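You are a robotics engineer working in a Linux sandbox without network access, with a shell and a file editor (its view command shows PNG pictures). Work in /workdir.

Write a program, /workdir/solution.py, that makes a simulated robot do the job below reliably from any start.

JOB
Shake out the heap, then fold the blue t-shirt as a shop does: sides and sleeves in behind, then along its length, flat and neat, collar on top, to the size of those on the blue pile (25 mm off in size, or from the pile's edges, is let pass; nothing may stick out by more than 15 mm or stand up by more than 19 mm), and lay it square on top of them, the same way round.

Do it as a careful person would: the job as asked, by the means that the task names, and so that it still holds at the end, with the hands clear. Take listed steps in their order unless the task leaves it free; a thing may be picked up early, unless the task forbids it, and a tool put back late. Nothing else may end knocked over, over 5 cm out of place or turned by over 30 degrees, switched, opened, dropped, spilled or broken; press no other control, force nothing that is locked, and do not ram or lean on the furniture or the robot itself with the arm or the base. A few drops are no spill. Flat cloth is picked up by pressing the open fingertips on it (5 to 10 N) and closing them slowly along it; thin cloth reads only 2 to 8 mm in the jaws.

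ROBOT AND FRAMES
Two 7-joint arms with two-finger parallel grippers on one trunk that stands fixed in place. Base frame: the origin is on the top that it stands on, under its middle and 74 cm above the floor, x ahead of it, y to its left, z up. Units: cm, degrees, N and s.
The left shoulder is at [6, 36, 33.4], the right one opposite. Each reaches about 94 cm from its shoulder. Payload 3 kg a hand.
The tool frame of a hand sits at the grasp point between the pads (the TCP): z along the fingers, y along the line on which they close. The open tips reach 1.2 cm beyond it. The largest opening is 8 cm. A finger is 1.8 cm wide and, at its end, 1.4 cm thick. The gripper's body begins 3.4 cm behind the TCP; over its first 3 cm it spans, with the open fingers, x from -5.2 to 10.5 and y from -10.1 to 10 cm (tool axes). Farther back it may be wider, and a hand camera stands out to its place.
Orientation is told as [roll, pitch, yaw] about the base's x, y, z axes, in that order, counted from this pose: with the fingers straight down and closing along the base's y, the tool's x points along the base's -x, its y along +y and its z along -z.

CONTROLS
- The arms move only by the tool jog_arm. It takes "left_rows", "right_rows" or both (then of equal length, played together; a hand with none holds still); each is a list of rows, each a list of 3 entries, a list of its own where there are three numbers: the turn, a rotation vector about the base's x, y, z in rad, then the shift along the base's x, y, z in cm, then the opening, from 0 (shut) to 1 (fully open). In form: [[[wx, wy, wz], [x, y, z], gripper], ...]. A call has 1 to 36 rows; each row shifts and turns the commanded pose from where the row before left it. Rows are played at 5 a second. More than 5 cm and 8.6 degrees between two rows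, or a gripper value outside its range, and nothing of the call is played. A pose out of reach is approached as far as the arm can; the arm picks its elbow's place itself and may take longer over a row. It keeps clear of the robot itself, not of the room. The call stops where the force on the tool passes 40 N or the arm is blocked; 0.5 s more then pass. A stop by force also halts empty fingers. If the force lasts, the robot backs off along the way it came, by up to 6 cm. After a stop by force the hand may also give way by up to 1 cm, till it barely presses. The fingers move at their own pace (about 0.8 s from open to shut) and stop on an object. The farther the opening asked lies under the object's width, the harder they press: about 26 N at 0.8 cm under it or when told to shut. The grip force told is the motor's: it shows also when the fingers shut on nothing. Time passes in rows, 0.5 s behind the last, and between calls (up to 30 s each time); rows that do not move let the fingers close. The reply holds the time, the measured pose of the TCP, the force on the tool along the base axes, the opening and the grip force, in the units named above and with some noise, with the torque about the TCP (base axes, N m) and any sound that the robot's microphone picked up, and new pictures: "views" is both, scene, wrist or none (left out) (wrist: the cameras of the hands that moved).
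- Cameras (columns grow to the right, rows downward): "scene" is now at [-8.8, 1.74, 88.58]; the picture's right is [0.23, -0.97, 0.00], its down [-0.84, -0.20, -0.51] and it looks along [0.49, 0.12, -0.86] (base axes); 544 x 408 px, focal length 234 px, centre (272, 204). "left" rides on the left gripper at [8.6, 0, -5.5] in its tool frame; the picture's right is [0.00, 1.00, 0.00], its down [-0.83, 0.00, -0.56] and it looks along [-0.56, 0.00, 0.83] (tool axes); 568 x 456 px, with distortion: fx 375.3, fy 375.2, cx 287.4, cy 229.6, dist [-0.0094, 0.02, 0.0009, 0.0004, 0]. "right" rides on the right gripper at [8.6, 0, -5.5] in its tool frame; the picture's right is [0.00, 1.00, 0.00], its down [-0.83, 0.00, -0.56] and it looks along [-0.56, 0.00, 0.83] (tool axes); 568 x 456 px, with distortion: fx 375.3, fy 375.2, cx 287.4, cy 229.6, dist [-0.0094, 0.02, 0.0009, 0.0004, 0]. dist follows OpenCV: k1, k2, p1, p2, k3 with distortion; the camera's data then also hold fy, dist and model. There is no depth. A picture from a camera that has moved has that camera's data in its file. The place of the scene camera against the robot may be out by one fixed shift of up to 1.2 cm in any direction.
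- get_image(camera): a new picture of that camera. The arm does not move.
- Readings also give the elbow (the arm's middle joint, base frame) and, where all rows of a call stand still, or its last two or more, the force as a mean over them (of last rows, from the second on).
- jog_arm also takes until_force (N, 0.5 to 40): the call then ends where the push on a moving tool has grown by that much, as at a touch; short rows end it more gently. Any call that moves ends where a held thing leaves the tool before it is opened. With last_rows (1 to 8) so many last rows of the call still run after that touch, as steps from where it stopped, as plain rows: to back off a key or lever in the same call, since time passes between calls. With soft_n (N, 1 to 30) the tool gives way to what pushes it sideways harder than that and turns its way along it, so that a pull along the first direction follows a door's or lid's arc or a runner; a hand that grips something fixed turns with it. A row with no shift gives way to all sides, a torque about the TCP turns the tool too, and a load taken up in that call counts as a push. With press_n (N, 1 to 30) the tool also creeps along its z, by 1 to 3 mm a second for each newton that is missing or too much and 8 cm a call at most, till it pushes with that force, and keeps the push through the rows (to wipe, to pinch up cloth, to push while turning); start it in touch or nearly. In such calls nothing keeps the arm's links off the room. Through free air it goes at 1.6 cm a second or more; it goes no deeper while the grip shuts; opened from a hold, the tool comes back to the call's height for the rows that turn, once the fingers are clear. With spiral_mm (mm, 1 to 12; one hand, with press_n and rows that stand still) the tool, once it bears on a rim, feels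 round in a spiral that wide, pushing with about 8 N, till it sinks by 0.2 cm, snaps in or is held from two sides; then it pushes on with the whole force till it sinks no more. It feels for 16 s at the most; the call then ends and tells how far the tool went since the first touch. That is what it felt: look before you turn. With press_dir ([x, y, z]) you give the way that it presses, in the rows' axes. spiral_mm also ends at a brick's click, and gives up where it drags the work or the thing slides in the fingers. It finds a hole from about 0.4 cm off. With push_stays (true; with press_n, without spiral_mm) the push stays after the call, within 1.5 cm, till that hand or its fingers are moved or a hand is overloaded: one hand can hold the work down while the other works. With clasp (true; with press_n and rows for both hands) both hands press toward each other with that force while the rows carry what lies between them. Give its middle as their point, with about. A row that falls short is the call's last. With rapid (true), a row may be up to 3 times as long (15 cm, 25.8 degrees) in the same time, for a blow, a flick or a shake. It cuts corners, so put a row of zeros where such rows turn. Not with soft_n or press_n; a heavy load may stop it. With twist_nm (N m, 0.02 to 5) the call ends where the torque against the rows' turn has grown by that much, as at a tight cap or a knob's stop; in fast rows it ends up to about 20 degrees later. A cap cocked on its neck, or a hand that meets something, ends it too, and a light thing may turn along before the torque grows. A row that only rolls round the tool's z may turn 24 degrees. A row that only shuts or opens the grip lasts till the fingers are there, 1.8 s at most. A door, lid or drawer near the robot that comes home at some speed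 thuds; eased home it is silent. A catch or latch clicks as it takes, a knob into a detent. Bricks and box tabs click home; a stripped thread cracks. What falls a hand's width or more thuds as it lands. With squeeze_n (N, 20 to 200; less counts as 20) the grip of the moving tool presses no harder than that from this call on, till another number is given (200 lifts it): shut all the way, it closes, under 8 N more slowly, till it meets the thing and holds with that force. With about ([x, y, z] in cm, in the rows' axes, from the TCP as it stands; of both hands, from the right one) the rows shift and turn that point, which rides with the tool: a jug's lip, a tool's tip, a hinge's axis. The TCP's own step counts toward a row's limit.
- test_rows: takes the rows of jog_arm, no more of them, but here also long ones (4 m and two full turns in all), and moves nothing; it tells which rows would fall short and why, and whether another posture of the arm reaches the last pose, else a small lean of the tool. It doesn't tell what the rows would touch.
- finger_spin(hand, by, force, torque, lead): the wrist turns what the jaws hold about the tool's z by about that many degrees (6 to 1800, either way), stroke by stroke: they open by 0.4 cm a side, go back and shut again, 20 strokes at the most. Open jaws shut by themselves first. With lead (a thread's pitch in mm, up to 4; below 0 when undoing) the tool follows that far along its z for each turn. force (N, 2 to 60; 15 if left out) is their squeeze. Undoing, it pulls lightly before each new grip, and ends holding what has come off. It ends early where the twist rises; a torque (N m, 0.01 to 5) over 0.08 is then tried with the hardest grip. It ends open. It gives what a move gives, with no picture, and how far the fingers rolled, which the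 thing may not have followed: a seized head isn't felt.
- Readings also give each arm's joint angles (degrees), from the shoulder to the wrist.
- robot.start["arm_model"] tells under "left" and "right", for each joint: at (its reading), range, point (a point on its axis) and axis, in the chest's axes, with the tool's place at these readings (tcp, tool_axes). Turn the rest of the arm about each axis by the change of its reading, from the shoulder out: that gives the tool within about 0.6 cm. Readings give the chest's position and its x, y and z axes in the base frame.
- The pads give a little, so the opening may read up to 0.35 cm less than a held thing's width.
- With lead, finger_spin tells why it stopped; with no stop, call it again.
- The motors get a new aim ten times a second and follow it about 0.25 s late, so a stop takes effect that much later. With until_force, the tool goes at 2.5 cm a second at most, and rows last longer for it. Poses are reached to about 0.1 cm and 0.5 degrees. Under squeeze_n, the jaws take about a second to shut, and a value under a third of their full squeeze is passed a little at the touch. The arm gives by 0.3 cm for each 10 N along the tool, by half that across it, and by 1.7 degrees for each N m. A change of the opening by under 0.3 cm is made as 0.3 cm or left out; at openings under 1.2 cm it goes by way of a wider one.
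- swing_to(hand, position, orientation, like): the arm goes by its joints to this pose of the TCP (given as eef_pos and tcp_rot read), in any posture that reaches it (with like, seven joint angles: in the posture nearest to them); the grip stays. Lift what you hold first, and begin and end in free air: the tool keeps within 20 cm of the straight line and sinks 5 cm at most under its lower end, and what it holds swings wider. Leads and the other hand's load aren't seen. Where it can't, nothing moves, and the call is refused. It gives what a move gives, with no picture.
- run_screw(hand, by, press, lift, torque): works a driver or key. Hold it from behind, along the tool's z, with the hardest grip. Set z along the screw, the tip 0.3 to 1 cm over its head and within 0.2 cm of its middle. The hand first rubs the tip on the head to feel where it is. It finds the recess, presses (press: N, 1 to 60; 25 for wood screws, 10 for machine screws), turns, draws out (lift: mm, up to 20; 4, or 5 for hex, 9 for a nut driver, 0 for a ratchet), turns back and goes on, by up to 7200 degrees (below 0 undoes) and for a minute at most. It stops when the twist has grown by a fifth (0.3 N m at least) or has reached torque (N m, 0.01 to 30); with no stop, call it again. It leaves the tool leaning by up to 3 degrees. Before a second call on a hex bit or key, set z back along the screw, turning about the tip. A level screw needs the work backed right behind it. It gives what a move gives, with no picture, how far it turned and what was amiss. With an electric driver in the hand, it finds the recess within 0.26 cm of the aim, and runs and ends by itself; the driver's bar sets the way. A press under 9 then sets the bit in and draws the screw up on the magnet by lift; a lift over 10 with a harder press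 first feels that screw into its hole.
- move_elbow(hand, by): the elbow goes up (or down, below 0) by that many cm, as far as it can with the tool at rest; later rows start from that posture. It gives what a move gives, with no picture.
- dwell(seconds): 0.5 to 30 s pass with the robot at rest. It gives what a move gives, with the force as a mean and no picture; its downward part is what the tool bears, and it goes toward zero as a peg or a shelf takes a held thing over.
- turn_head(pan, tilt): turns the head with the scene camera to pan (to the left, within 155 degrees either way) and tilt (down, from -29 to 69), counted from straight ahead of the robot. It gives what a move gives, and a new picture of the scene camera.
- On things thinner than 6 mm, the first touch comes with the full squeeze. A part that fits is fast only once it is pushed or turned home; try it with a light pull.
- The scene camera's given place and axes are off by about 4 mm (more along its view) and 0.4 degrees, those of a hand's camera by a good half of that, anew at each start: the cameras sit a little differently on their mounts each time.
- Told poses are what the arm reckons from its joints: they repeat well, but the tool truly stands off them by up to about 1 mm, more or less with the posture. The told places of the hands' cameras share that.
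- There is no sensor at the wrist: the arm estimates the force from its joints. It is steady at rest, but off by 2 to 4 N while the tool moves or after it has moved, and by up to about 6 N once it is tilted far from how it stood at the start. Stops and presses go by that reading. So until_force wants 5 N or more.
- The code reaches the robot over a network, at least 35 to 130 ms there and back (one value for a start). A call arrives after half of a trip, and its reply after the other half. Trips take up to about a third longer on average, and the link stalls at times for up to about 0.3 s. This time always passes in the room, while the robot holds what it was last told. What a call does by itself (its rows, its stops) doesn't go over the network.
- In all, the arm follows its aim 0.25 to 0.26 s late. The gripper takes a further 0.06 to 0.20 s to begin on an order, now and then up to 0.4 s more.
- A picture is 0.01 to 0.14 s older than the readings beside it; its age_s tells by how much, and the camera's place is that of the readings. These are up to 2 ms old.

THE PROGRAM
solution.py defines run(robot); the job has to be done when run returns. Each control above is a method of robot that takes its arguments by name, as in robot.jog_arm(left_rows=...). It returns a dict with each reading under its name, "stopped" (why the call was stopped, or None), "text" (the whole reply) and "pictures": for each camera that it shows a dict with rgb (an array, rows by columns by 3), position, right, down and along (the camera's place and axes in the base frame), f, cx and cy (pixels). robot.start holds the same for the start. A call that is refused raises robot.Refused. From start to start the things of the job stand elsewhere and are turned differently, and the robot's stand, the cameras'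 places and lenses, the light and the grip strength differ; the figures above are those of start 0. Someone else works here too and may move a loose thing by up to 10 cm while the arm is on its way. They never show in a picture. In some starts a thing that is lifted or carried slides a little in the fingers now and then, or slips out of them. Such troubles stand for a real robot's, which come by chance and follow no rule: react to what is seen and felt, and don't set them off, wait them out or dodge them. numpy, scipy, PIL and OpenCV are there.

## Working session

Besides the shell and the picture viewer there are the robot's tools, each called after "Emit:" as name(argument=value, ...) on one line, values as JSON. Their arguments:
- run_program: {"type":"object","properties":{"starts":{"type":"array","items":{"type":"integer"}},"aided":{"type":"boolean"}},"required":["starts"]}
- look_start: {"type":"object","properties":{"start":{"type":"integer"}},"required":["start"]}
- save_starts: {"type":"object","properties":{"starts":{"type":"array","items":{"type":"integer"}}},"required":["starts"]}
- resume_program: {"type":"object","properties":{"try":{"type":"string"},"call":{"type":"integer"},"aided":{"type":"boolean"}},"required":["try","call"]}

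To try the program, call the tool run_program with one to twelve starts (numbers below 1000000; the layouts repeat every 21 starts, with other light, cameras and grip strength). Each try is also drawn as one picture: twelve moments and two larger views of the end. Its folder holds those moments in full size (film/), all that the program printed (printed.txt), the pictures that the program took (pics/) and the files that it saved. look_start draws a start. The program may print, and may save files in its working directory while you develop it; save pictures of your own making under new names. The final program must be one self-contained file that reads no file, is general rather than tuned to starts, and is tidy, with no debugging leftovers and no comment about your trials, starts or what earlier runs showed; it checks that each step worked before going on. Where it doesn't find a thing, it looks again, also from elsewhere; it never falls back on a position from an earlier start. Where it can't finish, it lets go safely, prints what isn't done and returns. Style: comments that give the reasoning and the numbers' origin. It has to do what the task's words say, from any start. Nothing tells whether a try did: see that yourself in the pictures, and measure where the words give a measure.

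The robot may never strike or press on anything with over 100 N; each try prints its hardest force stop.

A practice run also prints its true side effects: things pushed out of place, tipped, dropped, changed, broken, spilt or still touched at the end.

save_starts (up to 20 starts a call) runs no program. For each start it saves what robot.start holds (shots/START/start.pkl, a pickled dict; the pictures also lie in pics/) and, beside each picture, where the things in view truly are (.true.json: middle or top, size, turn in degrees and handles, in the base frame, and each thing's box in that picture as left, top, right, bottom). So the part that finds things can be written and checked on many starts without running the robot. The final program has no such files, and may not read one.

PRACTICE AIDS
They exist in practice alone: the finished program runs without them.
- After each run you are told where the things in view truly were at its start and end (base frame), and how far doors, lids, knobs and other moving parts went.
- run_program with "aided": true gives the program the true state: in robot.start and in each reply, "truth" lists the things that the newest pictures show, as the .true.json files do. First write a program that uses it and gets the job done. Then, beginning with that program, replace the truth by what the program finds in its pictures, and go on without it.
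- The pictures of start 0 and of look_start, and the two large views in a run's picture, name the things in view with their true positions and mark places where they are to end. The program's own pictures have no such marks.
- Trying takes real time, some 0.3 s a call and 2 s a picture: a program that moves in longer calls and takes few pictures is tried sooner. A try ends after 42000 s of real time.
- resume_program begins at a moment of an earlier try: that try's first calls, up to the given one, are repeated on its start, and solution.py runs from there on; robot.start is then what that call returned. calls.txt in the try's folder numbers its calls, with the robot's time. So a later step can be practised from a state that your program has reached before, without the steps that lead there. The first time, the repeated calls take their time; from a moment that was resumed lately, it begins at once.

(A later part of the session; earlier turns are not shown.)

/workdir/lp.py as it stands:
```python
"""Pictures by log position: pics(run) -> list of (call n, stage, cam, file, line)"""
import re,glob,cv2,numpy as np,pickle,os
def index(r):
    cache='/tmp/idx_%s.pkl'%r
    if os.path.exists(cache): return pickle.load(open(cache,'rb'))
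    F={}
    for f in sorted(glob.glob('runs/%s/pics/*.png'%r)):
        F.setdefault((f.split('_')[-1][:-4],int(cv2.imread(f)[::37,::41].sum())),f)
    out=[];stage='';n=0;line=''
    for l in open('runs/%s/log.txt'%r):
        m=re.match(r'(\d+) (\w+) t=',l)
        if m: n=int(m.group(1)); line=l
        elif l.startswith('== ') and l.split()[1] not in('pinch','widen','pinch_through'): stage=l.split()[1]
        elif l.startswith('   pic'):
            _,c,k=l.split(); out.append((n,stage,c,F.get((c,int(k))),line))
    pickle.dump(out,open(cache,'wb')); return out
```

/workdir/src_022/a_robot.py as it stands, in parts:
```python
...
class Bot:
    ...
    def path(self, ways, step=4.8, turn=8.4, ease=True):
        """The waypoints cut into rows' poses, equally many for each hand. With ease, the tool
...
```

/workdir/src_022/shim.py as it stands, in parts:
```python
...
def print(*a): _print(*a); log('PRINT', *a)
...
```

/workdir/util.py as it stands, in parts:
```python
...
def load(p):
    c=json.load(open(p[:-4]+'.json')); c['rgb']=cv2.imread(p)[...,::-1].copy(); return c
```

```bash
cd /workdir; for s in 23 25; do n=$(grep -n "A push went wrong" runs/022_start$s/log.txt | cut -d: -f1); sed -n "$((n-14)),$((n+12))p" runs/022_start$s/log.txt | grep -v "^   " | cut -c1-250; echo; done; python3 - <<'E'
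import json,glob,re
for s in (23,25,26,28,30,32,36,37,39):
    T={}
    for f in glob.glob('/workdir/shots/%d/pics/*.true.json'%(s%21)):
        for t in json.load(open(f))['things']:
            if 'own_corners' not in t: T[(t['name'][:5],t['centre'][2])]=(t['centre'][:2],t['yaw'])
    print(s,T)
E
```

```text
129 jog_arm t=371.4 real=2 L [52.9, 41.47, 45.04] [0, 34, 0] 7.97 F [-0.7, -0.6, 0.5] E [18, 37, 64] R [50.0, -37.97, 25.96] [10, 0, 90] 7.99 F [0.0, 0.1, -1.1] E [10, -37, 66] 
--> see_pile None (Rect(42.0 41.8 a=30.8 35.4x27.7), [('folde', 42.0, 41.8, 121.0)])
== slide_pile [ 90.   10.    1.7 -26. ]
130 jog_arm t=373.8 real=2 L [44.83, 20.42, 17.02] [-1, 38, -62] 7.97 F [-0.4, 0.8, 2.0] E [19, 30, 63] R [50.02, -37.92, 25.96] [10, 0, 90] 7.99 F [-1.9, -0.8, -0.1] E [10, -37, 66] 
131 jog_arm t=375.5 real=1 L [44.54, 20.66, 7.98] [-2, 38, -62] 7.97 F [0.3, -0.2, 1.9] E [25, 29, 59] R [50.01, -37.93, 25.96] [10, 0, 90] 7.99 F [-2.5, -0.4, 0.2] E [10, -37, 66] 
132 jog_arm t=378.6 real=2 L [44.56, 20.7, 1.63] [-2, 38, -62] 7.97 F [-0.2, 0.4, 2.3] E [28, 27, 56] R [50.01, -37.93, 25.96] [10, 0, 90] 7.99 F [-2.8, -0.3, 0.1] E [10, -37, 66] 
133 jog_arm t=382.3 real=76 L [33.22, 30.59, 1.73] [-2, 38, -80] 7.97 F [2.0, -1.1, 3.9] E [23, 30, 61] R [50.01, -37.93, 25.96] [10, 0, 90] 7.99 F [-2.4, -0.4, 0.0] E [10, -37, 66] stopped in row 16 (left hand): the force on the tool passed its limi
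PRINT A push went wrong: stopped in row 16 (left hand): the force on the tool passed its limit at 40 N (the readings are from after the stop); the commanded pose is now the measured one
== withdraw
134 jog_arm t=383.1 real=18 L [33.25, 30.57, 1.74] [-2, 38, -80] 7.97 F [2.0, -1.1, 3.9] E [23, 30, 61] R [50.01, -37.93, 25.96] [10, 0, 90] 7.99 F [-2.6, -0.7, -0.2] E [10, -37, 66] 
135 jog_arm t=383.9 real=16 L [33.24, 30.57, 1.74] [-2, 38, -80] 7.97 F [2.0, -1.1, 4.1] E [23, 30, 61] R [50.01, -37.93, 25.96] [10, 0, 90] 7.99 F [-2.2, -0.6, 0.0] E [10, -37, 66] 
136 jog_arm t=385.4 real=36 L [33.22, 30.63, 22.04] [-2, 38, -80] 7.97 F [1.2, -0.4, 1.0] E [1, 36, 66] R [50.01, -37.93, 25.96] [10, 0, 90] 7.99 F [-1.9, -1.5, -0.2] E [10, -37, 66] 
137 swing_to t=387.4 real=22 L [58.54, 23.48, 36.38] [0, 0, 0] 7.97 F [-1.1, -1.7, 0.7] E [13, 34, 65] R [50.02, -37.93, 25.96] [10, 0, 90] 7.99 F [-1.9, -1.6, -0.3] E [10, -37, 66] 
138 swing_to t=390.2 real=2 L [58.53, 23.5, 36.38] [0, 0, 0] 7.97 F [-1.6, -1.3, 0.6] E [13, 34, 65] R [58.79, -37.54, 31.15] [0, 0, 0] 7.99 F [0.2, 0.1, 1.1] E [13, -36, 65] 
== see_pile 6.5

96 jog_arm t=266.8 real=3 L [54.42, 51.57, 44.86] [0, 34, 0] 7.99 F [-0.6, 0.1, -1.0] E [21, 40, 62] R [50.01, -38.02, 25.95] [10, 0, 90] 7.99 F [-0.5, -0.1, 0.5] E [10, -36, 66] 
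--> see_pile None (Rect(45.1 52.0 a=65.3 35.5x27.7), [('folde', 44.8, 52.1, 155.0), ('folde', 45.9, 52.0, 152.0)])
== slide_pile [-180.    28.5    3.1   24.7]
97 jog_arm t=268.6 real=1 L [49.95, 76.97, 17.16] [-1, 38, 63] 7.99 F [-0.4, -0.3, 1.4] E [26, 56, 51] R [50.02, -38.01, 25.93] [10, 0, 90] 7.99 F [0.3, 0.0, 0.2] E [10, -36, 66] 
98 jog_arm t=269.5 real=1 L [49.77, 76.46, 7.92] [-1, 38, 63] 7.99 F [-0.5, 0.7, 1.3] E [27, 57, 47] R [50.03, -37.99, 25.93] [10, 0, 90] 7.99 F [0.3, -0.2, 0.5] E [10, -36, 66] 
99 jog_arm t=272.8 real=2 L [49.73, 76.43, 1.66] [-2, 38, 63] 7.99 F [1.2, 0.1, 1.3] E [28, 58, 44] R [50.03, -37.99, 25.93] [10, 0, 90] 7.99 F [0.4, -0.1, 0.4] E [10, -36, 66] 
100 jog_arm t=279.0 real=11 L [36.11, 44.77, 1.73] [-1, 38, 87] 7.99 F [0.2, 2.1, 0.9] E [22, 46, 60] R [50.02, -38.0, 25.93] [10, 0, 90] 7.99 F [0.2, -0.1, 0.5] E [10, -36, 66] stopped in row 27 (left hand): the force on the tool passed its limit at
PRINT A push went wrong: stopped in row 27 (left hand): the force on the tool passed its limit at 40 N (the readings are from after the stop); the commanded pose is now the measured one
== withdraw
101 jog_arm t=279.7 real=1 L [36.13, 44.8, 1.74] [-1, 38, 87] 7.99 F [0.2, 2.1, 0.9] E [22, 46, 60] R [50.03, -38.0, 25.93] [10, 0, 90] 7.99 F [0.3, -0.1, 0.5] E [10, -36, 66] 
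102 jog_arm t=280.5 real=1 L [36.13, 44.8, 1.74] [-1, 38, 87] 7.99 F [0.3, 2.1, 0.7] E [22, 46, 60] R [50.03, -38.0, 25.93] [10, 0, 90] 7.99 F [0.3, -0.1, 0.5] E [10, -36, 66] 
103 jog_arm t=282.0 real=1 L [36.1, 44.8, 22.08] [-1, 38, 87] 7.99 F [-0.9, 0.7, 0.8] E [4, 35, 66] R [50.03, -37.98, 25.93] [10, 0, 90] 7.99 F [0.4, -0.1, 0.2] E [10, -36, 66] 
104 swing_to t=284.5 real=2 L [66.06, 15.86, 30.08] [0, 0, 0] 7.99 F [2.0, 0.9, -0.7] E [22, 32, 61] R [50.03, -37.98, 25.94] [10, 0, 90] 7.99 F [0.8, -0.5, 0.2] E [10, -36, 66] 
105 swing_to t=287.6 real=2 L [66.07, 15.85, 30.08] [0, 0, 0] 7.99 F [2.4, 0.4, -0.6] E [22, 32, 61] R [49.61, -28.03, 30.78] [0, 0, 0] 7.99 F [-0.2, -0.3, -1.4] E [5, -35, 66] 
== see_pile 4.7

23 {}
25 {}
26 {}
28 {}
30 {}
32 {}
36 {}
37 {}
39 {}
```

```bash
cd /workdir; for s in 23 32 37; do echo start $s; grep -E "^(--> (see_pile|slide_pile)|== (fetch|return))" runs/022_start$s/log.txt | cut -c1-230 | sed 's/None //; s/array//'; done
```

```text
start 23
== fetch_pile Rect(39.7 -2.0 a=90.0 0.0x29.4)
--> see_pile (Rect(34.7 57.3 a=3.3 35.4x27.7), [('folde', 34.3, 57.1, 93.0), ('folde', 34.0, 56.5, 91.0)])
--> slide_pile (([90. , 10. , -1.7, 26. ]), Rect(33.5 67.4 a=29.3 35.4x27.7))
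--> see_pile (Rect(33.3 68.1 a=29.3 35.4x27.7), [('folde', 33.0, 67.8, 119.0), ('folde', 33.3, 68.1, 117.0)])
--> slide_pile (([270. ,  21. ,  -3.6,  27.3]), Rect(45.0 50.3 a=56.6 35.4x27.7))
--> see_pile (Rect(45.2 52.0 a=60.1 35.4x27.7), [('folde', 45.2, 51.7, 151.0), ('folde', 46.2, 51.6, 148.0)])
--> slide_pile (([-180. ,   28.2,    4.2,   29.9]), Rect(42.0 23.7 a=90.0 35.4x27.7))
--> see_pile (Rect(41.4 23.7 a=89.0 35.4x27.7), [('folde', 41.6, 23.4, 179.0), ('folde', 41.8, 22.9, 176.0)])
== return_pile 6.5
--> slide_pile (([  0. ,  17. ,   0. , -22.1]), Rect(45.0 40.3 a=66.9 35.4x27.7))
--> see_pile (Rect(43.6 40.8 a=71.2 35.4x27.7), [('folde', 43.9, 40.6, 161.0), ('folde', 45.1, 40.3, 159.0)])
--> slide_pile (([90. ,  7. , -1.2, -9.1]), Rect(37.6 44.7 a=62.1 35.4x27.7))
--> see_pile (Rect(39.4 46.9 a=48.2 35.4x27.7), [('folde', 39.8, 46.7, 138.0)])
--> slide_pile (([270. ,   7. ,   0. , -18.2]), Rect(43.8 41.5 a=30.0 35.4x27.7))
--> see_pile (Rect(42.0 41.8 a=30.8 35.4x27.7), [('folde', 42.0, 41.8, 121.0)])
--> see_pile (Rect(40.3 48.3 a=7.4 35.4x27.7), [('folde', 40.4, 48.1, 98.0)])
--> slide_pile (([180. ,   4. ,  -0.7,  -5.4]), Rect(36.3 48.6 a=2.0 35.4x27.7))
--> see_pile (Rect(36.6 47.7 a=4.3 35.4x27.7), [('folde', 36.5, 47.7, 95.0)])
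--> slide_pile (([90. ,  9.7,  1.3, -1. ]), Rect(34.7 57.3 a=3.3 35.4x27.7))
--> see_pile (Rect(35.4 57.7 a=2.1 35.4x27.7), [('folde', 35.3, 57.6, 92.0)])
start 32
== fetch_pile Rect(41.3 -2.4 a=89.3 0.0x27.6)
--> see_pile (Rect(32.9 62.7 a=-12.3 34.7x27.2), [('folde', 32.3, 62.8, 78.0), ('folde', 31.9, 62.3, 76.0)])
--> slide_pile (([270. ,  10. ,   1.7,  21.2]), Rect(34.3 52.7 a=8.9 34.7x27.2))
--> see_pile (Rect(35.7 53.5 a=13.5 34.7x27.2), [('folde', 35.0, 53.4, 104.0), ('folde', 34.9, 52.6, 101.0)])
--> slide_pile (([90. , 10. , -1.7, 26. ]), Rect(32.7 63.2 a=39.5 34.7x27.2))
--> see_pile (Rect(32.2 63.9 a=39.5 34.7x27.2), [('folde', 31.7, 63.5, 130.0), ('folde', 32.2, 63.7, 127.0)])
--> slide_pile (([270. ,  17. ,  -2.9,  22.1]), Rect(43.5 50.8 a=61.6 34.7x27.2))
--> see_pile (Rect(43.6 51.7 a=63.5 34.7x27.2), [('folde', 43.2, 51.2, 153.0), ('folde', 44.3, 51.0, 151.0)])
--> slide_pile (([-180. ,   28.3,    5. ,   26.5]), Rect(42.0 23.0 a=90.0 34.7x27.2))
--> see_pile (Rect(43.3 23.0 a=93.3 34.7x27.2), [('folde', 43.1, 22.5, -176.0), ('folde', 43.9, 22.2, -179.0)])
== return_pile 6.5
--> slide_pile (([  0. ,  21. ,   3.6, -28.4]), Rect(43.8 44.3 a=65.0 34.7x27.2))
--> see_pile (Rect(43.9 45.0 a=63.1 34.7x27.2), [('folde', 43.5, 44.6, 154.0), ('folde', 44.6, 44.4, 151.0)])
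--> slide_pile (([90. ,  7. , -1.2, -9.1]), Rect(38.6 49.6 a=54.0 34.7x27.2))
--> see_pile (Rect(38.5 49.6 a=51.9 34.7x27.2), [('folde', 38.1, 49.3, 143.0), ('folde', 38.9, 49.3, 140.0)])
--> slide_pile (([270. ,  10. ,   1.7, -26. ]), Rect(46.1 42.9 a=25.9 34.7x27.2))
--> see_pile (Rect(43.6 42.4 a=26.8 34.7x27.2), [('folde', 43.0, 42.3, 118.0), ('folde', 43.2, 42.7, 115.0)])
--> slide_pile (([ 90.,  10.,   0., -26.]), Rect(41.2 52.1 a=0.8 34.7x27.2))
--> see_pile (Rect(43.1 51.9 a=-5.5 34.7x27.2), [('folde', 42.6, 52.0, 85.0), ('folde', 42.1, 52.2, 83.0)])
--> slide_pile (([180. ,   4. ,  -0.7,  -5.4]), Rect(39.2 53.1 a=-10.9 34.7x27.2))
--> see_pile (Rect(39.7 52.8 a=-8.8 34.7x27.2), [('folde', 39.1, 53.0, 82.0), ('folde', 38.7, 52.9, 79.0)])
--> slide_pile (([90. ,  7. ,  1.2,  0. ]), Rect(39.6 59.9 a=-8.8 34.7x27.2))
--> see_pile (Rect(40.1 60.2 a=-11.7 34.7x27.2), [('folde', 39.6, 60.4, 80.0), ('folde', 39.2, 60.1, 77.0)])
--> slide_pile (([180. ,   7.5,  -0.9,  -0.6]), Rect(32.9 62.7 a=-12.3 34.7x27.2))
--> see_pile (Rect(33.3 62.2 a=-10.2 34.7x27.2), [('folde', 32.7, 62.4, 80.0), ('folde', 32.3, 62.1, 78.0)])
start 37
== fetch_pile Rect(37.9 0.0 a=88.8 0.0x29.7)
--> see_pile (Rect(34.4 62.2 a=5.5 35.4x27.6), [('folde', 34.2, 62.4, 95.0), ('folde', 33.9, 61.4, 93.0)])
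--> slide_pile (([90. ,  4. , -0.7, 10.4]), Rect(34.3 66.3 a=15.9 35.4x27.6))
--> see_pile (Rect(34.0 66.8 a=16.5 35.4x27.6), [('folde', 33.9, 66.7, 106.0), ('folde', 33.9, 66.2, 104.0)])
--> slide_pile (([270. ,  13. ,  -2.2,  33.8]), Rect(39.3 54.7 a=50.3 35.4x27.6))
--> see_pile (Rect(39.2 55.1 a=50.5 35.4x27.6), [('folde', 39.1, 55.0, 140.0), ('folde', 39.9, 55.0, 138.0)])
--> slide_pile (([270. ,   7. ,  -1.2,   9.1]), Rect(44.2 50.1 a=59.6 35.4x27.6))
--> see_pile (Rect(44.1 51.5 a=62.3 35.4x27.6), [('folde', 44.1, 51.4, 152.0), ('folde', 45.1, 51.2, 150.0)])
--> slide_pile (([-180. ,   25.5,    4.2,   27.7]), Rect(42.0 25.7 a=90.0 35.4x27.6))
--> see_pile (Rect(40.6 25.5 a=86.7 35.4x27.6), [('folde', 40.8, 25.4, 177.0), ('folde', 40.8, 24.8, 174.0)])
== return_pile 6.5
--> slide_pile (([  0. ,  17. ,   2.9, -23. ]), Rect(42.1 42.6 a=63.7 35.4x27.6))
--> see_pile (Rect(42.0 42.6 a=62.5 35.4x27.6), [('folde', 42.2, 42.4, 152.0), ('folde', 43.2, 42.2, 150.0)])
--> slide_pile (([270. ,   4. ,   0. , -10.4]), Rect(45.3 40.4 a=52.1 35.4x27.6))
--> see_pile (Rect(44.3 41.0 a=54.1 35.4x27.6), [('folde', 44.5, 40.8, 144.0), ('folde', 45.3, 40.7, 142.0)])
--> slide_pile (([ 90. ,  17. ,   0. , -44.2]), Rect(35.3 55.4 a=9.9 35.4x27.6))
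--> see_pile (Rect(38.2 55.5 a=5.8 35.4x27.6), [('folde', 38.1, 55.4, 96.0), ('folde', 37.7, 54.4, 93.0)])
--> slide_pile (([90. ,  7. ,  1.2,  0. ]), Rect(36.3 62.3 a=5.8 35.4x27.6))
--> see_pile (Rect(36.8 62.7 a=3.3 35.4x27.6), [('folde', 36.7, 62.7, 94.0), ('folde', 36.3, 62.0, 91.0)])
--> slide_pile (([270. ,   7. ,  -1.2,   0. ]), Rect(36.1 55.7 a=3.3 35.4x27.6))
--> see_pile (Rect(36.5 56.2 a=4.5 35.4x27.6), [('folde', 36.4, 56.2, 95.0), ('folde', 36.1, 55.4, 92.0)])
--> slide_pile (([90. ,  6.2,  1.2,  1. ]), Rect(34.7 62.3 a=5.5 35.4x27.6))
--> see_pile (Rect(35.3 62.6 a=3.2 35.4x27.6), [('folde', 35.2, 62.6, 94.0), ('folde', 34.8, 61.8, 91.0)])
```

```bash
cd /workdir; for s in 23 25 26 28 30 32 36 37 39; do echo -n "$s: "; grep "   truth" runs/022_start$s/log.txt | python3 -c "
import sys,re
v=[float(re.findall(r'-?\d+\.\d+',l)[15]) for l in sys.stdin]; print(max(v))"; done; python3 sc.py 2>&1 | head -3; cat sc.py; python3 - <<'E'
import sys; sys.path.insert(0,'/workdir')
from lp import index
from util import *
import cv2,numpy as np
ims=[]
for s in (23,26,32,36):
    I=[x for x in index('022_start%d'%s) if x[2]=='scene' and x[1] in('lay_face_up',) and x[3]]
    ims.append(np.hstack([cv2.imread(x[3])[60:400,70:480] for x in I[:2]]))
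cv2.imwrite('/tmp/m.png',np.vstack([np.hstack(ims[:2]),np.hstack(ims[2:])]))
E
```

```text
23: 0.55
25: 0.58
26: 0.52
28: 0.55
30: 0.57
32: 0.57
36: 0.55
37: 0.57
39: 0.57
Traceback (most recent call last):
  File "/workdir/sc.py", line 12, in <module>
    cv2.imwrite('/tmp/m.png',np.vstack(rows))
"""scene pictures of a stage: sc.py RUN stage starts..."""
import sys,cv2,numpy as np
from lp import index
rows=[]
for s in sys.argv[3:]:
    L=[x for x in index('%s_start%s'%(sys.argv[1],s)) if x[1] in sys.argv[2].split(',') and x[2]=='scene' and x[3]][-5:]
    ims=[]
    for x in L:
        im=cv2.resize(cv2.imread(x[3])[70:270,150:390],None,fx=1.35,fy=1.35,interpolation=cv2.INTER_CUBIC); cv2.putText(im,'%s:%d'%(s,x[0]),(5,20),0,0.6,(0,0,255),2); ims.append(im)
    while len(ims)<5: ims.append(np.zeros((270,324,3),np.uint8))
    rows.append(np.hstack(ims))
cv2.imwrite('/tmp/m.png',np.vstack(rows))
```

View /tmp/m.png

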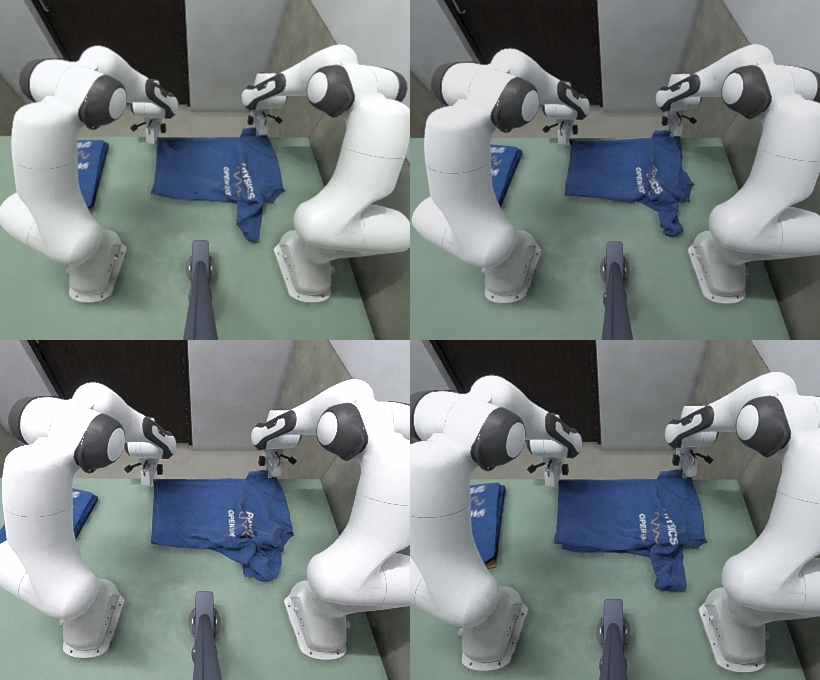

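```bash
cd /workdir; wc -l src/*.py; cat src/a_robot.py
```

```text
  376 src/a_robot.py
  112 src/b_see.py
  230 src/c_pile.py
  498 src/d_cloth.py
   17 src/pushtest.py
   82 src/shim.py
 1315 total
"""Shake out a t-shirt, fold it as a shop does and lay it on the pile.

1. Shake out: the hands pass the shirt from corner to corner, shaking it each time, till they
   hold it by one side (sleeve in the right hand, hem in the left) with the print toward the robot.
2. Sides in: it is laid face up, lifted by the line on which that side folds, and laid again in
   an S, which puts both sides and sleeves behind. That leaves a strip across the table.
3. Along its length: the strip is lifted by its middle and the hem half drawn under the collar half.
4. Onto the pile: a folded shirt keeps its shape only while two hands draw it over a surface, and
   the right hand cannot do that where the pile stands. So the pile is slid on its board to the
   shirt, the shirt is drawn up onto it, and the pile is slid back to its place.
Each step is checked in a picture; a poor result is shaken out and folded again.

Units are cm, degrees and N, in the base frame.
"""
import cv2
import numpy as np
from scipy import ndimage as ndi
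from scipy.spatial.transform import Rotation

HANDS = ('left', 'right')
SIDE = {'left': 1, 'right': -1}
OTHER = {'left': 'right', 'right': 'left'}
FAST = dict(rapid=True, step=9, turn=16)  # for empty hands: about 60 % of the longest rapid row


class Failed(Exception):
    """A step did not leave what the next one needs."""


def both(f):
    return {h: f(h) for h in HANDS}


# ---------------------------------------------------------------- geometry

DOWN = np.diag([-1., 1., -1.])  # the tool's axes at roll, pitch and yaw 0


def unit(angle):
    return np.array([np.cos(np.radians(angle)), np.sin(np.radians(angle))])


def heading(d):
    return np.degrees(np.arctan2(d[1], d[0]))


def nearest_angle(angle, wanted, period):
    return (angle - wanted + period / 2) % period - period / 2 + wanted


def rotation(vector):
    return cv2.Rodrigues(np.asarray(vector, float))[0]


def rotation_vector(R):
    return cv2.Rodrigues(R)[0].ravel()


def tool(yaw, lean_x=0, lean_y=0):
    """Tool axes: fingers down and turned by yaw, then leant so that they point toward +x and +y."""
    return rotation(np.radians([lean_y, -lean_x, 0])) @ rotation([0, 0, np.radians(yaw)]) @ DOWN


def tool_angles(R):
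    """The arguments of tool() that give R."""
    lean = unit(heading(R[:, 2])) * np.degrees(np.arccos(np.clip(-R[2, 2], -1, 1)))
    return np.r_[-heading((tool(0, *lean).T @ R)[:, 0]), lean]


def across(hand, lean_x=0, lean_in=0):
    """Fingers that close along x, across an edge stretched between the hands; camera outward."""
    return tool(-SIDE[hand] * 90, lean_x, -SIDE[hand] * lean_in)


class Rect:
    """A rectangle on the table. u runs from its collar end to its other end, v to the left of u."""

    def __init__(self, centre, angle, length=0.0, width=0.0):
        self.centre, self.angle = np.array(centre, float), angle
        self.length, self.width = length, width
        self.u, self.v = unit(angle), unit(angle + 90)

    @staticmethod
    def around(points, angle):
        """The smallest one round the points, with u within 45 degrees of that angle."""
        axes = Rect((0, 0), nearest_angle(cv2.minAreaRect(points.astype(np.float32))[2], angle, 90))
        q = axes.local(points)
        return Rect(axes.at(*(q.min(0) + q.max(0)) / 2), axes.angle, *np.ptp(q, axis=0))

    def at(self, along, aside):
        return self.centre + self.u * along + self.v * aside

    def local(self, points):
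        return (points - self.centre) @ np.c_[self.u, self.v]

    def outside(self, points):
        """How far each point lies beyond the edges (below 0: inside)."""
        return (np.abs(self.local(points)) - [self.length / 2, self.width / 2]).max(-1)

    def moved(self, centre, angle):
        return Rect(centre, angle, self.length, self.width)


# ---------------------------------------------------------------- the arms

class Arm:
    """An arm's kinematics. The robot does not keep its elbows off the walls, so each path is
    followed on this model before it is played."""

    UPPER, FORE = 32.7, 39.3  # shoulder to elbow and elbow to wrist, as arm_model has them
    HAND, OFFSET = 21.0, 8.8  # the wrist lies this far behind the TCP and beside the tool's axis

    def __init__(self, start, hand):
        model, chest = start['arm_model'][hand], np.array(start['chest position'])
        self.side = SIDE[hand]
        self.at, self.range = np.array(model['at']), np.array(model['range'])
        self.points = np.array(model['point']) + chest
        self.axes = np.array(model['axis']) / np.linalg.norm(model['axis'], axis=1)[:, None]
        self.tcp, self.tool = np.array(model['tcp']) + chest, np.array(model['tool_axes']).T
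        self.shoulder = self.points[1]

    def forward(self, q):
        """TCP, tool axes, and the joints' points and axes at these joint angles."""
        R, t, points, axes = np.eye(3), np.zeros(3), np.empty((7, 3)), np.empty((7, 3))
        for i, angle in enumerate(np.radians(q - self.at)):
            points[i], axes[i] = R @ self.points[i] + t, R @ self.axes[i]
            turn = rotation(axes[i] * angle)
            R, t = turn @ R, turn @ (t - points[i]) + points[i]
        return R @ self.tcp + t, R @ self.tool, points, axes

    def step(self, q, p, R, swivel=0.0):
        """A damped least-squares step toward a pose, swinging the elbow by swivel on the way.
        Gives the new angles, and the joints' points and the pose's error before the step."""
        tcp, axes_now, points, axes = self.forward(q)
        error = np.r_[(p - tcp) / 100, 0.3 * rotation_vector(R @ axes_now.T)]  # 1 rad counts as 0.3 m
        r = (tcp - points) / 100
        speed = axes[:, [1, 2, 0]] * r[:, [2, 0, 1]] - axes[:, [2, 0, 1]] * r[:, [1, 2, 0]]
        J = np.vstack([speed.T, 0.3 * axes.T])
        d = J.T @ np.linalg.solve(J @ J.T + (1e-4 + error @ error / 2) * np.eye(6), error)
        if swivel:
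            free = np.linalg.svd(J)[2][-1]
            elbow = np.cross(axes[:3], points[3] - points[:3]).T @ free[:3]
            sense = np.sign(elbow @ np.cross(points[4] - points[0], points[3] - points[0]))
            d += free * np.radians(swivel) * sense
        d *= min(1, 0.3 / (np.abs(d).max() + 1e-9))
        return np.clip(q + np.degrees(d), *self.range.T), points, 100 * np.linalg.norm(error)

    @staticmethod
    def swivel(points):
        """The elbow's angle from the top of its circle round the line from shoulder to wrist."""
        line = (points[4] - points[0]) / np.linalg.norm(points[4] - points[0])
        level, elbow = np.cross([0, 0, 1], line), points[3] - points[0]
        return np.degrees(np.arctan2(elbow @ level, elbow @ np.cross(line, level)))

    def room(self, q, points, walls_only=False):
        """What is left, in cm, before the elbow or wrist meets the wall behind, the wall on the
        right or the head's post (the links' thickness is allowed for); also, scaled to match,
        before a joint's limit, a low elbow, or a twisted upper arm that stands nearly upright,
        from where the shoulder may spin round."""
        elbow = points[3]
        walls = min(elbow[0] + 11, elbow[1] + 40, points[4:, 1].min() + 46, np.hypot(*elbow[:2]) - 18)
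        if walls_only:
            return walls
        joints = np.minimum(q - self.range[:, 0], self.range[:, 1] - q).min()
        return min(walls, (joints - 2) / 2, (60 - abs(self.swivel(points))) / 5, (40 + abs(q[1]) - abs(q[2])) / 5)

    def follow(self, q, poses, walls_only=False):
        """How many of the poses the arm passes with room to spare, and the least room on the way."""
        least = 99
        needed = min(-2 if walls_only else 0, self.room(q, self.forward(q)[2], walls_only) - 0.3)
        for n, (p, R, _) in enumerate(poses):
            for _ in range(4):
                q, points, error = self.step(q, p, R)
            room = self.room(q, points, walls_only)
            if room < needed or (error > 1.5 and not walls_only):
                return n, least
            least = min(least, room)
        return len(poses), least

    def rise(self, reach):
        """The upper arm's angle over the level (rad), elbow up, with the wrist at shoulder + reach."""
        d = np.linalg.norm(reach, axis=-1)
        cosine = (self.UPPER ** 2 + d * d - self.FORE ** 2) / (2 * self.UPPER * d)
        return np.arcsin(reach[..., 2] / d) + np.arccos(np.clip(cosine, -1, 1))

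    def postures(self, q):
        """Other joint angles for the same pose: elbow up, then swung ever farther to each side."""
        p, R, points, _ = self.forward(q)
        reach = points[4] - points[0]
        upright = q
        for roll in (0, 60, -60):
            # The elbow sits 14.6 degrees off the upper arm's axis.
            k = [-self.side * heading(reach), 90 - 14.6 - np.degrees(self.rise(reach)), 0, q[3], 0, 60, q[6] + roll]
            k = np.clip(k, *self.range.T)
            for _ in range(25):
                k, _, error = self.step(k, p, R)
            if error < 0.05:
                upright = k
                break
        for steps in (0, 2, -2, 4, -4, 6, -6):
            k = upright
            for swivel in [8 * np.sign(steps)] * abs(steps) + [0] * 3:
                k = self.step(k, p, R, swivel)[0]
            yield k

    def eased(self, p, R, axis=None, roomy=False):
        """R, leant (about axis, or toward the shoulder) by the least that keeps the wrist 27 to
        67 cm from the shoulder, where the arm is neither folded up nor stretched out, and the
        elbow off the walls. Roomy: a little more, where that takes the wrist out to 31 cm."""
        level = np.r_[unit(heading(p - self.shoulder) - 90), 0]
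        axis = level if axis is None else axis
        leans, z = np.radians(np.arange(-70, 71, 2.0))[:, None], R[:, 2]
        z = z * np.cos(leans) + np.cross(axis, z) * np.sin(leans) + axis * (axis @ z) * (1 - np.cos(leans))
        beside = np.cross(level, z)
        beside /= np.linalg.norm(beside, axis=1)[:, None]
        reach = p - self.HAND * z - self.OFFSET * beside - self.shoulder
        d = np.linalg.norm(reach, axis=1)
        outward = reach[:, :2] / np.linalg.norm(reach[:, :2], axis=1)[:, None]
        elbow = self.shoulder[:2] + self.UPPER * np.cos(self.rise(reach))[:, None] * outward
        lack = np.maximum.reduce([d - 67, 27 - d, -8 - elbow[:, 0], -41 - elbow[:, 1], 0 * d])
        lack += 0.05 * roomy * np.maximum(31 - d, 0)
        return rotation(axis * leans[np.argmin(lack + 0.5 * np.abs(leans[:, 0])), 0]) @ R

    def wound(self, p, yaw):
        """That yaw, give or take full turns, as the last joint's range allows it at p. The range's
        middle is 45 degrees off the line from the shoulder."""
        return nearest_angle(yaw, heading(p - self.shoulder) - 45 * self.side, 360)


class Bot:
    """The robot, moved along waypoints (position, tool axes, opening; None keeps what is),
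    and what it knows of the job."""

    def __init__(self, robot):
        self.robot, self.state = robot, robot.start
        self.arm = both(lambda h: Arm(robot.start, h))
        self.grip = both(lambda h: 1.0)
        self.pile = None  # where the pile is
        self.outline = None  # points round it, in its own axes
        self.home = None  # where it belongs, while it is away from there
        self.flaws = None  # on the last attempt: what is amiss, in place of starting over

    def call(self, name, **arguments):
        try:
            self.state = getattr(self.robot, name)(**arguments)
        except self.robot.Refused as why:
            raise Failed(f'{name} was refused: {why}')
        return self.state

    def pos(self, hand):
        return np.array(self.state[hand + '_eef_pos'], float)

    def rot(self, hand):
        return Rotation.from_euler('xyz', self.state[hand + '_tcp_rot'], degrees=True).as_matrix() @ DOWN

    def joints(self, hand):
        return np.array(self.state[hand + '_joint angles'], float)

    def holds(self, hand):
        """Cloth reads 2 mm or more in the jaws, nothing reads about 0."""
        return self.grip[hand] == 0 and self.state[hand + '_opening'] > 0.12

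    def check_hold(self, hands=HANDS):
        for h in hands:
            if not self.holds(h):
                raise Failed(f'the {h} hand has no cloth')

    def require(self, ok, flaw):
        if not ok and self.flaws is None:
            raise Failed(flaw)
        if not ok:
            self.flaws.append(flaw)

    def path(self, ways, step=4.8, turn=8.4, ease=True):
        """The waypoints cut into rows' poses, equally many for each hand. With ease, the tool
        may lean where the arm needs it."""
        poses = {h: [] for h in ways}
        now = {h: (self.pos(h), self.rot(h), self.grip[h]) for h in ways}
        for waypoints in zip(*ways.values()):
            goal, angles, swing, rows = {}, {}, {}, 1
            for h, waypoint in zip(ways, waypoints):
                arm = self.arm[h]
                p, R, grip = (old if new is None else new for new, old in zip(waypoint, now[h]))
                p = np.array(p, float)
                R = arm.eased(p, R) if ease and waypoint[1] is not None else R
                goal[h], angles[h] = (p, R, grip), tool_angles(now[h][1])
                swing[h] = tool_angles(R) - angles[h]
                swing[h][0] = nearest_angle(swing[h][0], 0, 360)
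                if abs(swing[h][0]) > 90:  # a big turn goes the way round that the wrist can
                    swing[h][0] = arm.wound(p, angles[h][0] + swing[h][0]) - arm.wound(now[h][0], angles[h][0])
                rows = max(rows, np.linalg.norm(p - now[h][0]) / step, 1.04 * np.linalg.norm(swing[h]) / turn)
            for t in np.linspace(0, 1, int(np.ceil(rows)) + 1)[1:]:
                for h in ways:
                    p, R = now[h][0] + (goal[h][0] - now[h][0]) * t, tool(*(angles[h] + swing[h] * t))
                    poses[h].append((p, self.arm[h].eased(p, R) if ease and t < 1 else R, goal[h][2]))
            now = goal
        return poses

    def posture(self, hand, poses, spare=0):
        """Give the arm the posture in which it gets farthest along the poses, and tell how many
        of them to play next. The posture is changed only well above the table."""
        arm, q = self.arm[hand], self.joints(hand)
        n, room = arm.follow(q, poses)
        high, empty = self.pos(hand)[2] > 12, self.grip[hand] > 0
        twisted = empty and (abs(q[2]) > 45 or abs(arm.swivel(arm.forward(q)[2])) > 30)
        if high and (n < len(poses) or twisted or (spare and room < spare)):
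            best, score = q, n + min(room, 3) / 10 - 0.5 * twisted
            for k in arm.postures(q):
                strays = np.linalg.norm(arm.forward((q + k) / 2)[0] - self.pos(hand))
                if arm.room(k, arm.forward(k)[2]) < 0 or (strays > 4 and not empty):
                    continue
                passed, room = arm.follow(k, poses)
                if passed + min(room, 3) / 10 > score + 0.05 and (passed == len(poses) or n < 4):
                    best, score = k, passed + min(room, 3) / 10
                if score >= len(poses) + 0.25:
                    break
            if best is not q and self.swing(hand, self.state, best):
                n = arm.follow(self.joints(hand), poses)[0]
        if n < len(poses) and (n < 4 or not high):  # the robot copes with its own limits
            n = arm.follow(self.joints(hand), poses, walls_only=True)[0]
        return n if n == len(poses) else max(n - 1, min(n, 1))

    def swing(self, hand, readings, joints):
        try:
            self.call('swing_to', hand=hand, position=list(readings[hand + '_eef_pos']),
                      orientation=list(readings[hand + '_tcp_rot']), like=[float(a) for a in joints])
        except Failed:
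            return False
        return True

    def prepare(self, ease=True, **ways):
        """Choose the postures now for a path on which they cannot be changed."""
        for hand, poses in self.path(ways, ease=ease).items():
            self.posture(hand, poses, spare=1.0)

    def move(self, left=None, right=None, step=4.8, turn=8.4, ease=True, views='none', touch=False,
             exact=True, **options):
        """Go along the waypoints, by at most step and turn a row. Tells whether the move was
        stopped, which is a failure unless a touch was expected."""
        ways = {h: w if isinstance(w, list) else [w] for h, w in zip(HANDS, (left, right)) if w is not None}
        poses = self.path(ways, step, turn, ease)
        goal = {h: poses[h][-1][0] for h in ways}
        longest = np.array([0.149, 4.99]) * (3 if options.get('rapid') else 1)  # a row's limits
        while True:
            n = min(36, *(self.posture(h, poses[h]) for h in ways))
            if n == 0:
                raise Failed('there is no room for the arm')
            rows = {h + '_rows': [] for h in ways}
            for h in ways:
                p, R = self.pos(h), self.rot(h)
                for to_p, to_R, self.grip[h] in poses[h][:n]:
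                    w, d = (v * min(1, most / (np.linalg.norm(v) + 1e-9))
                            for v, most in zip((rotation_vector(to_R @ R.T), to_p - p), longest))
                    rows[h + '_rows'].append([w.tolist(), d.tolist(), float(self.grip[h])])
                    p, R = p + d, rotation(w) @ R
                poses[h] = poses[h][n:]
            done = not any(poses.values())
            stopped = self.call('jog_arm', views=views if done or touch else 'none', **rows, **options)['stopped']
            if stopped and touch:
                return True
            if stopped:
                self.check_hold([h for h in ways if self.grip[h] == 0])
                raise Failed(stopped)
            if done:
                break
        if exact and any(np.linalg.norm(self.pos(h) - goal[h]) > 3 for h in ways):
            raise Failed('a hand did not get where it was sent')
        return False

    def jog(self, hands, shifts, **options):
        """The same plain rows for each of these hands, with the fingers shut."""
        self.grip.update({h: 0.0 for h in hands})
        rows = [[[0, 0, 0], [0, 0, z], 0] for z in shifts]
        return self.call('jog_arm', **{h + '_rows': rows for h in hands}, **options)
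```

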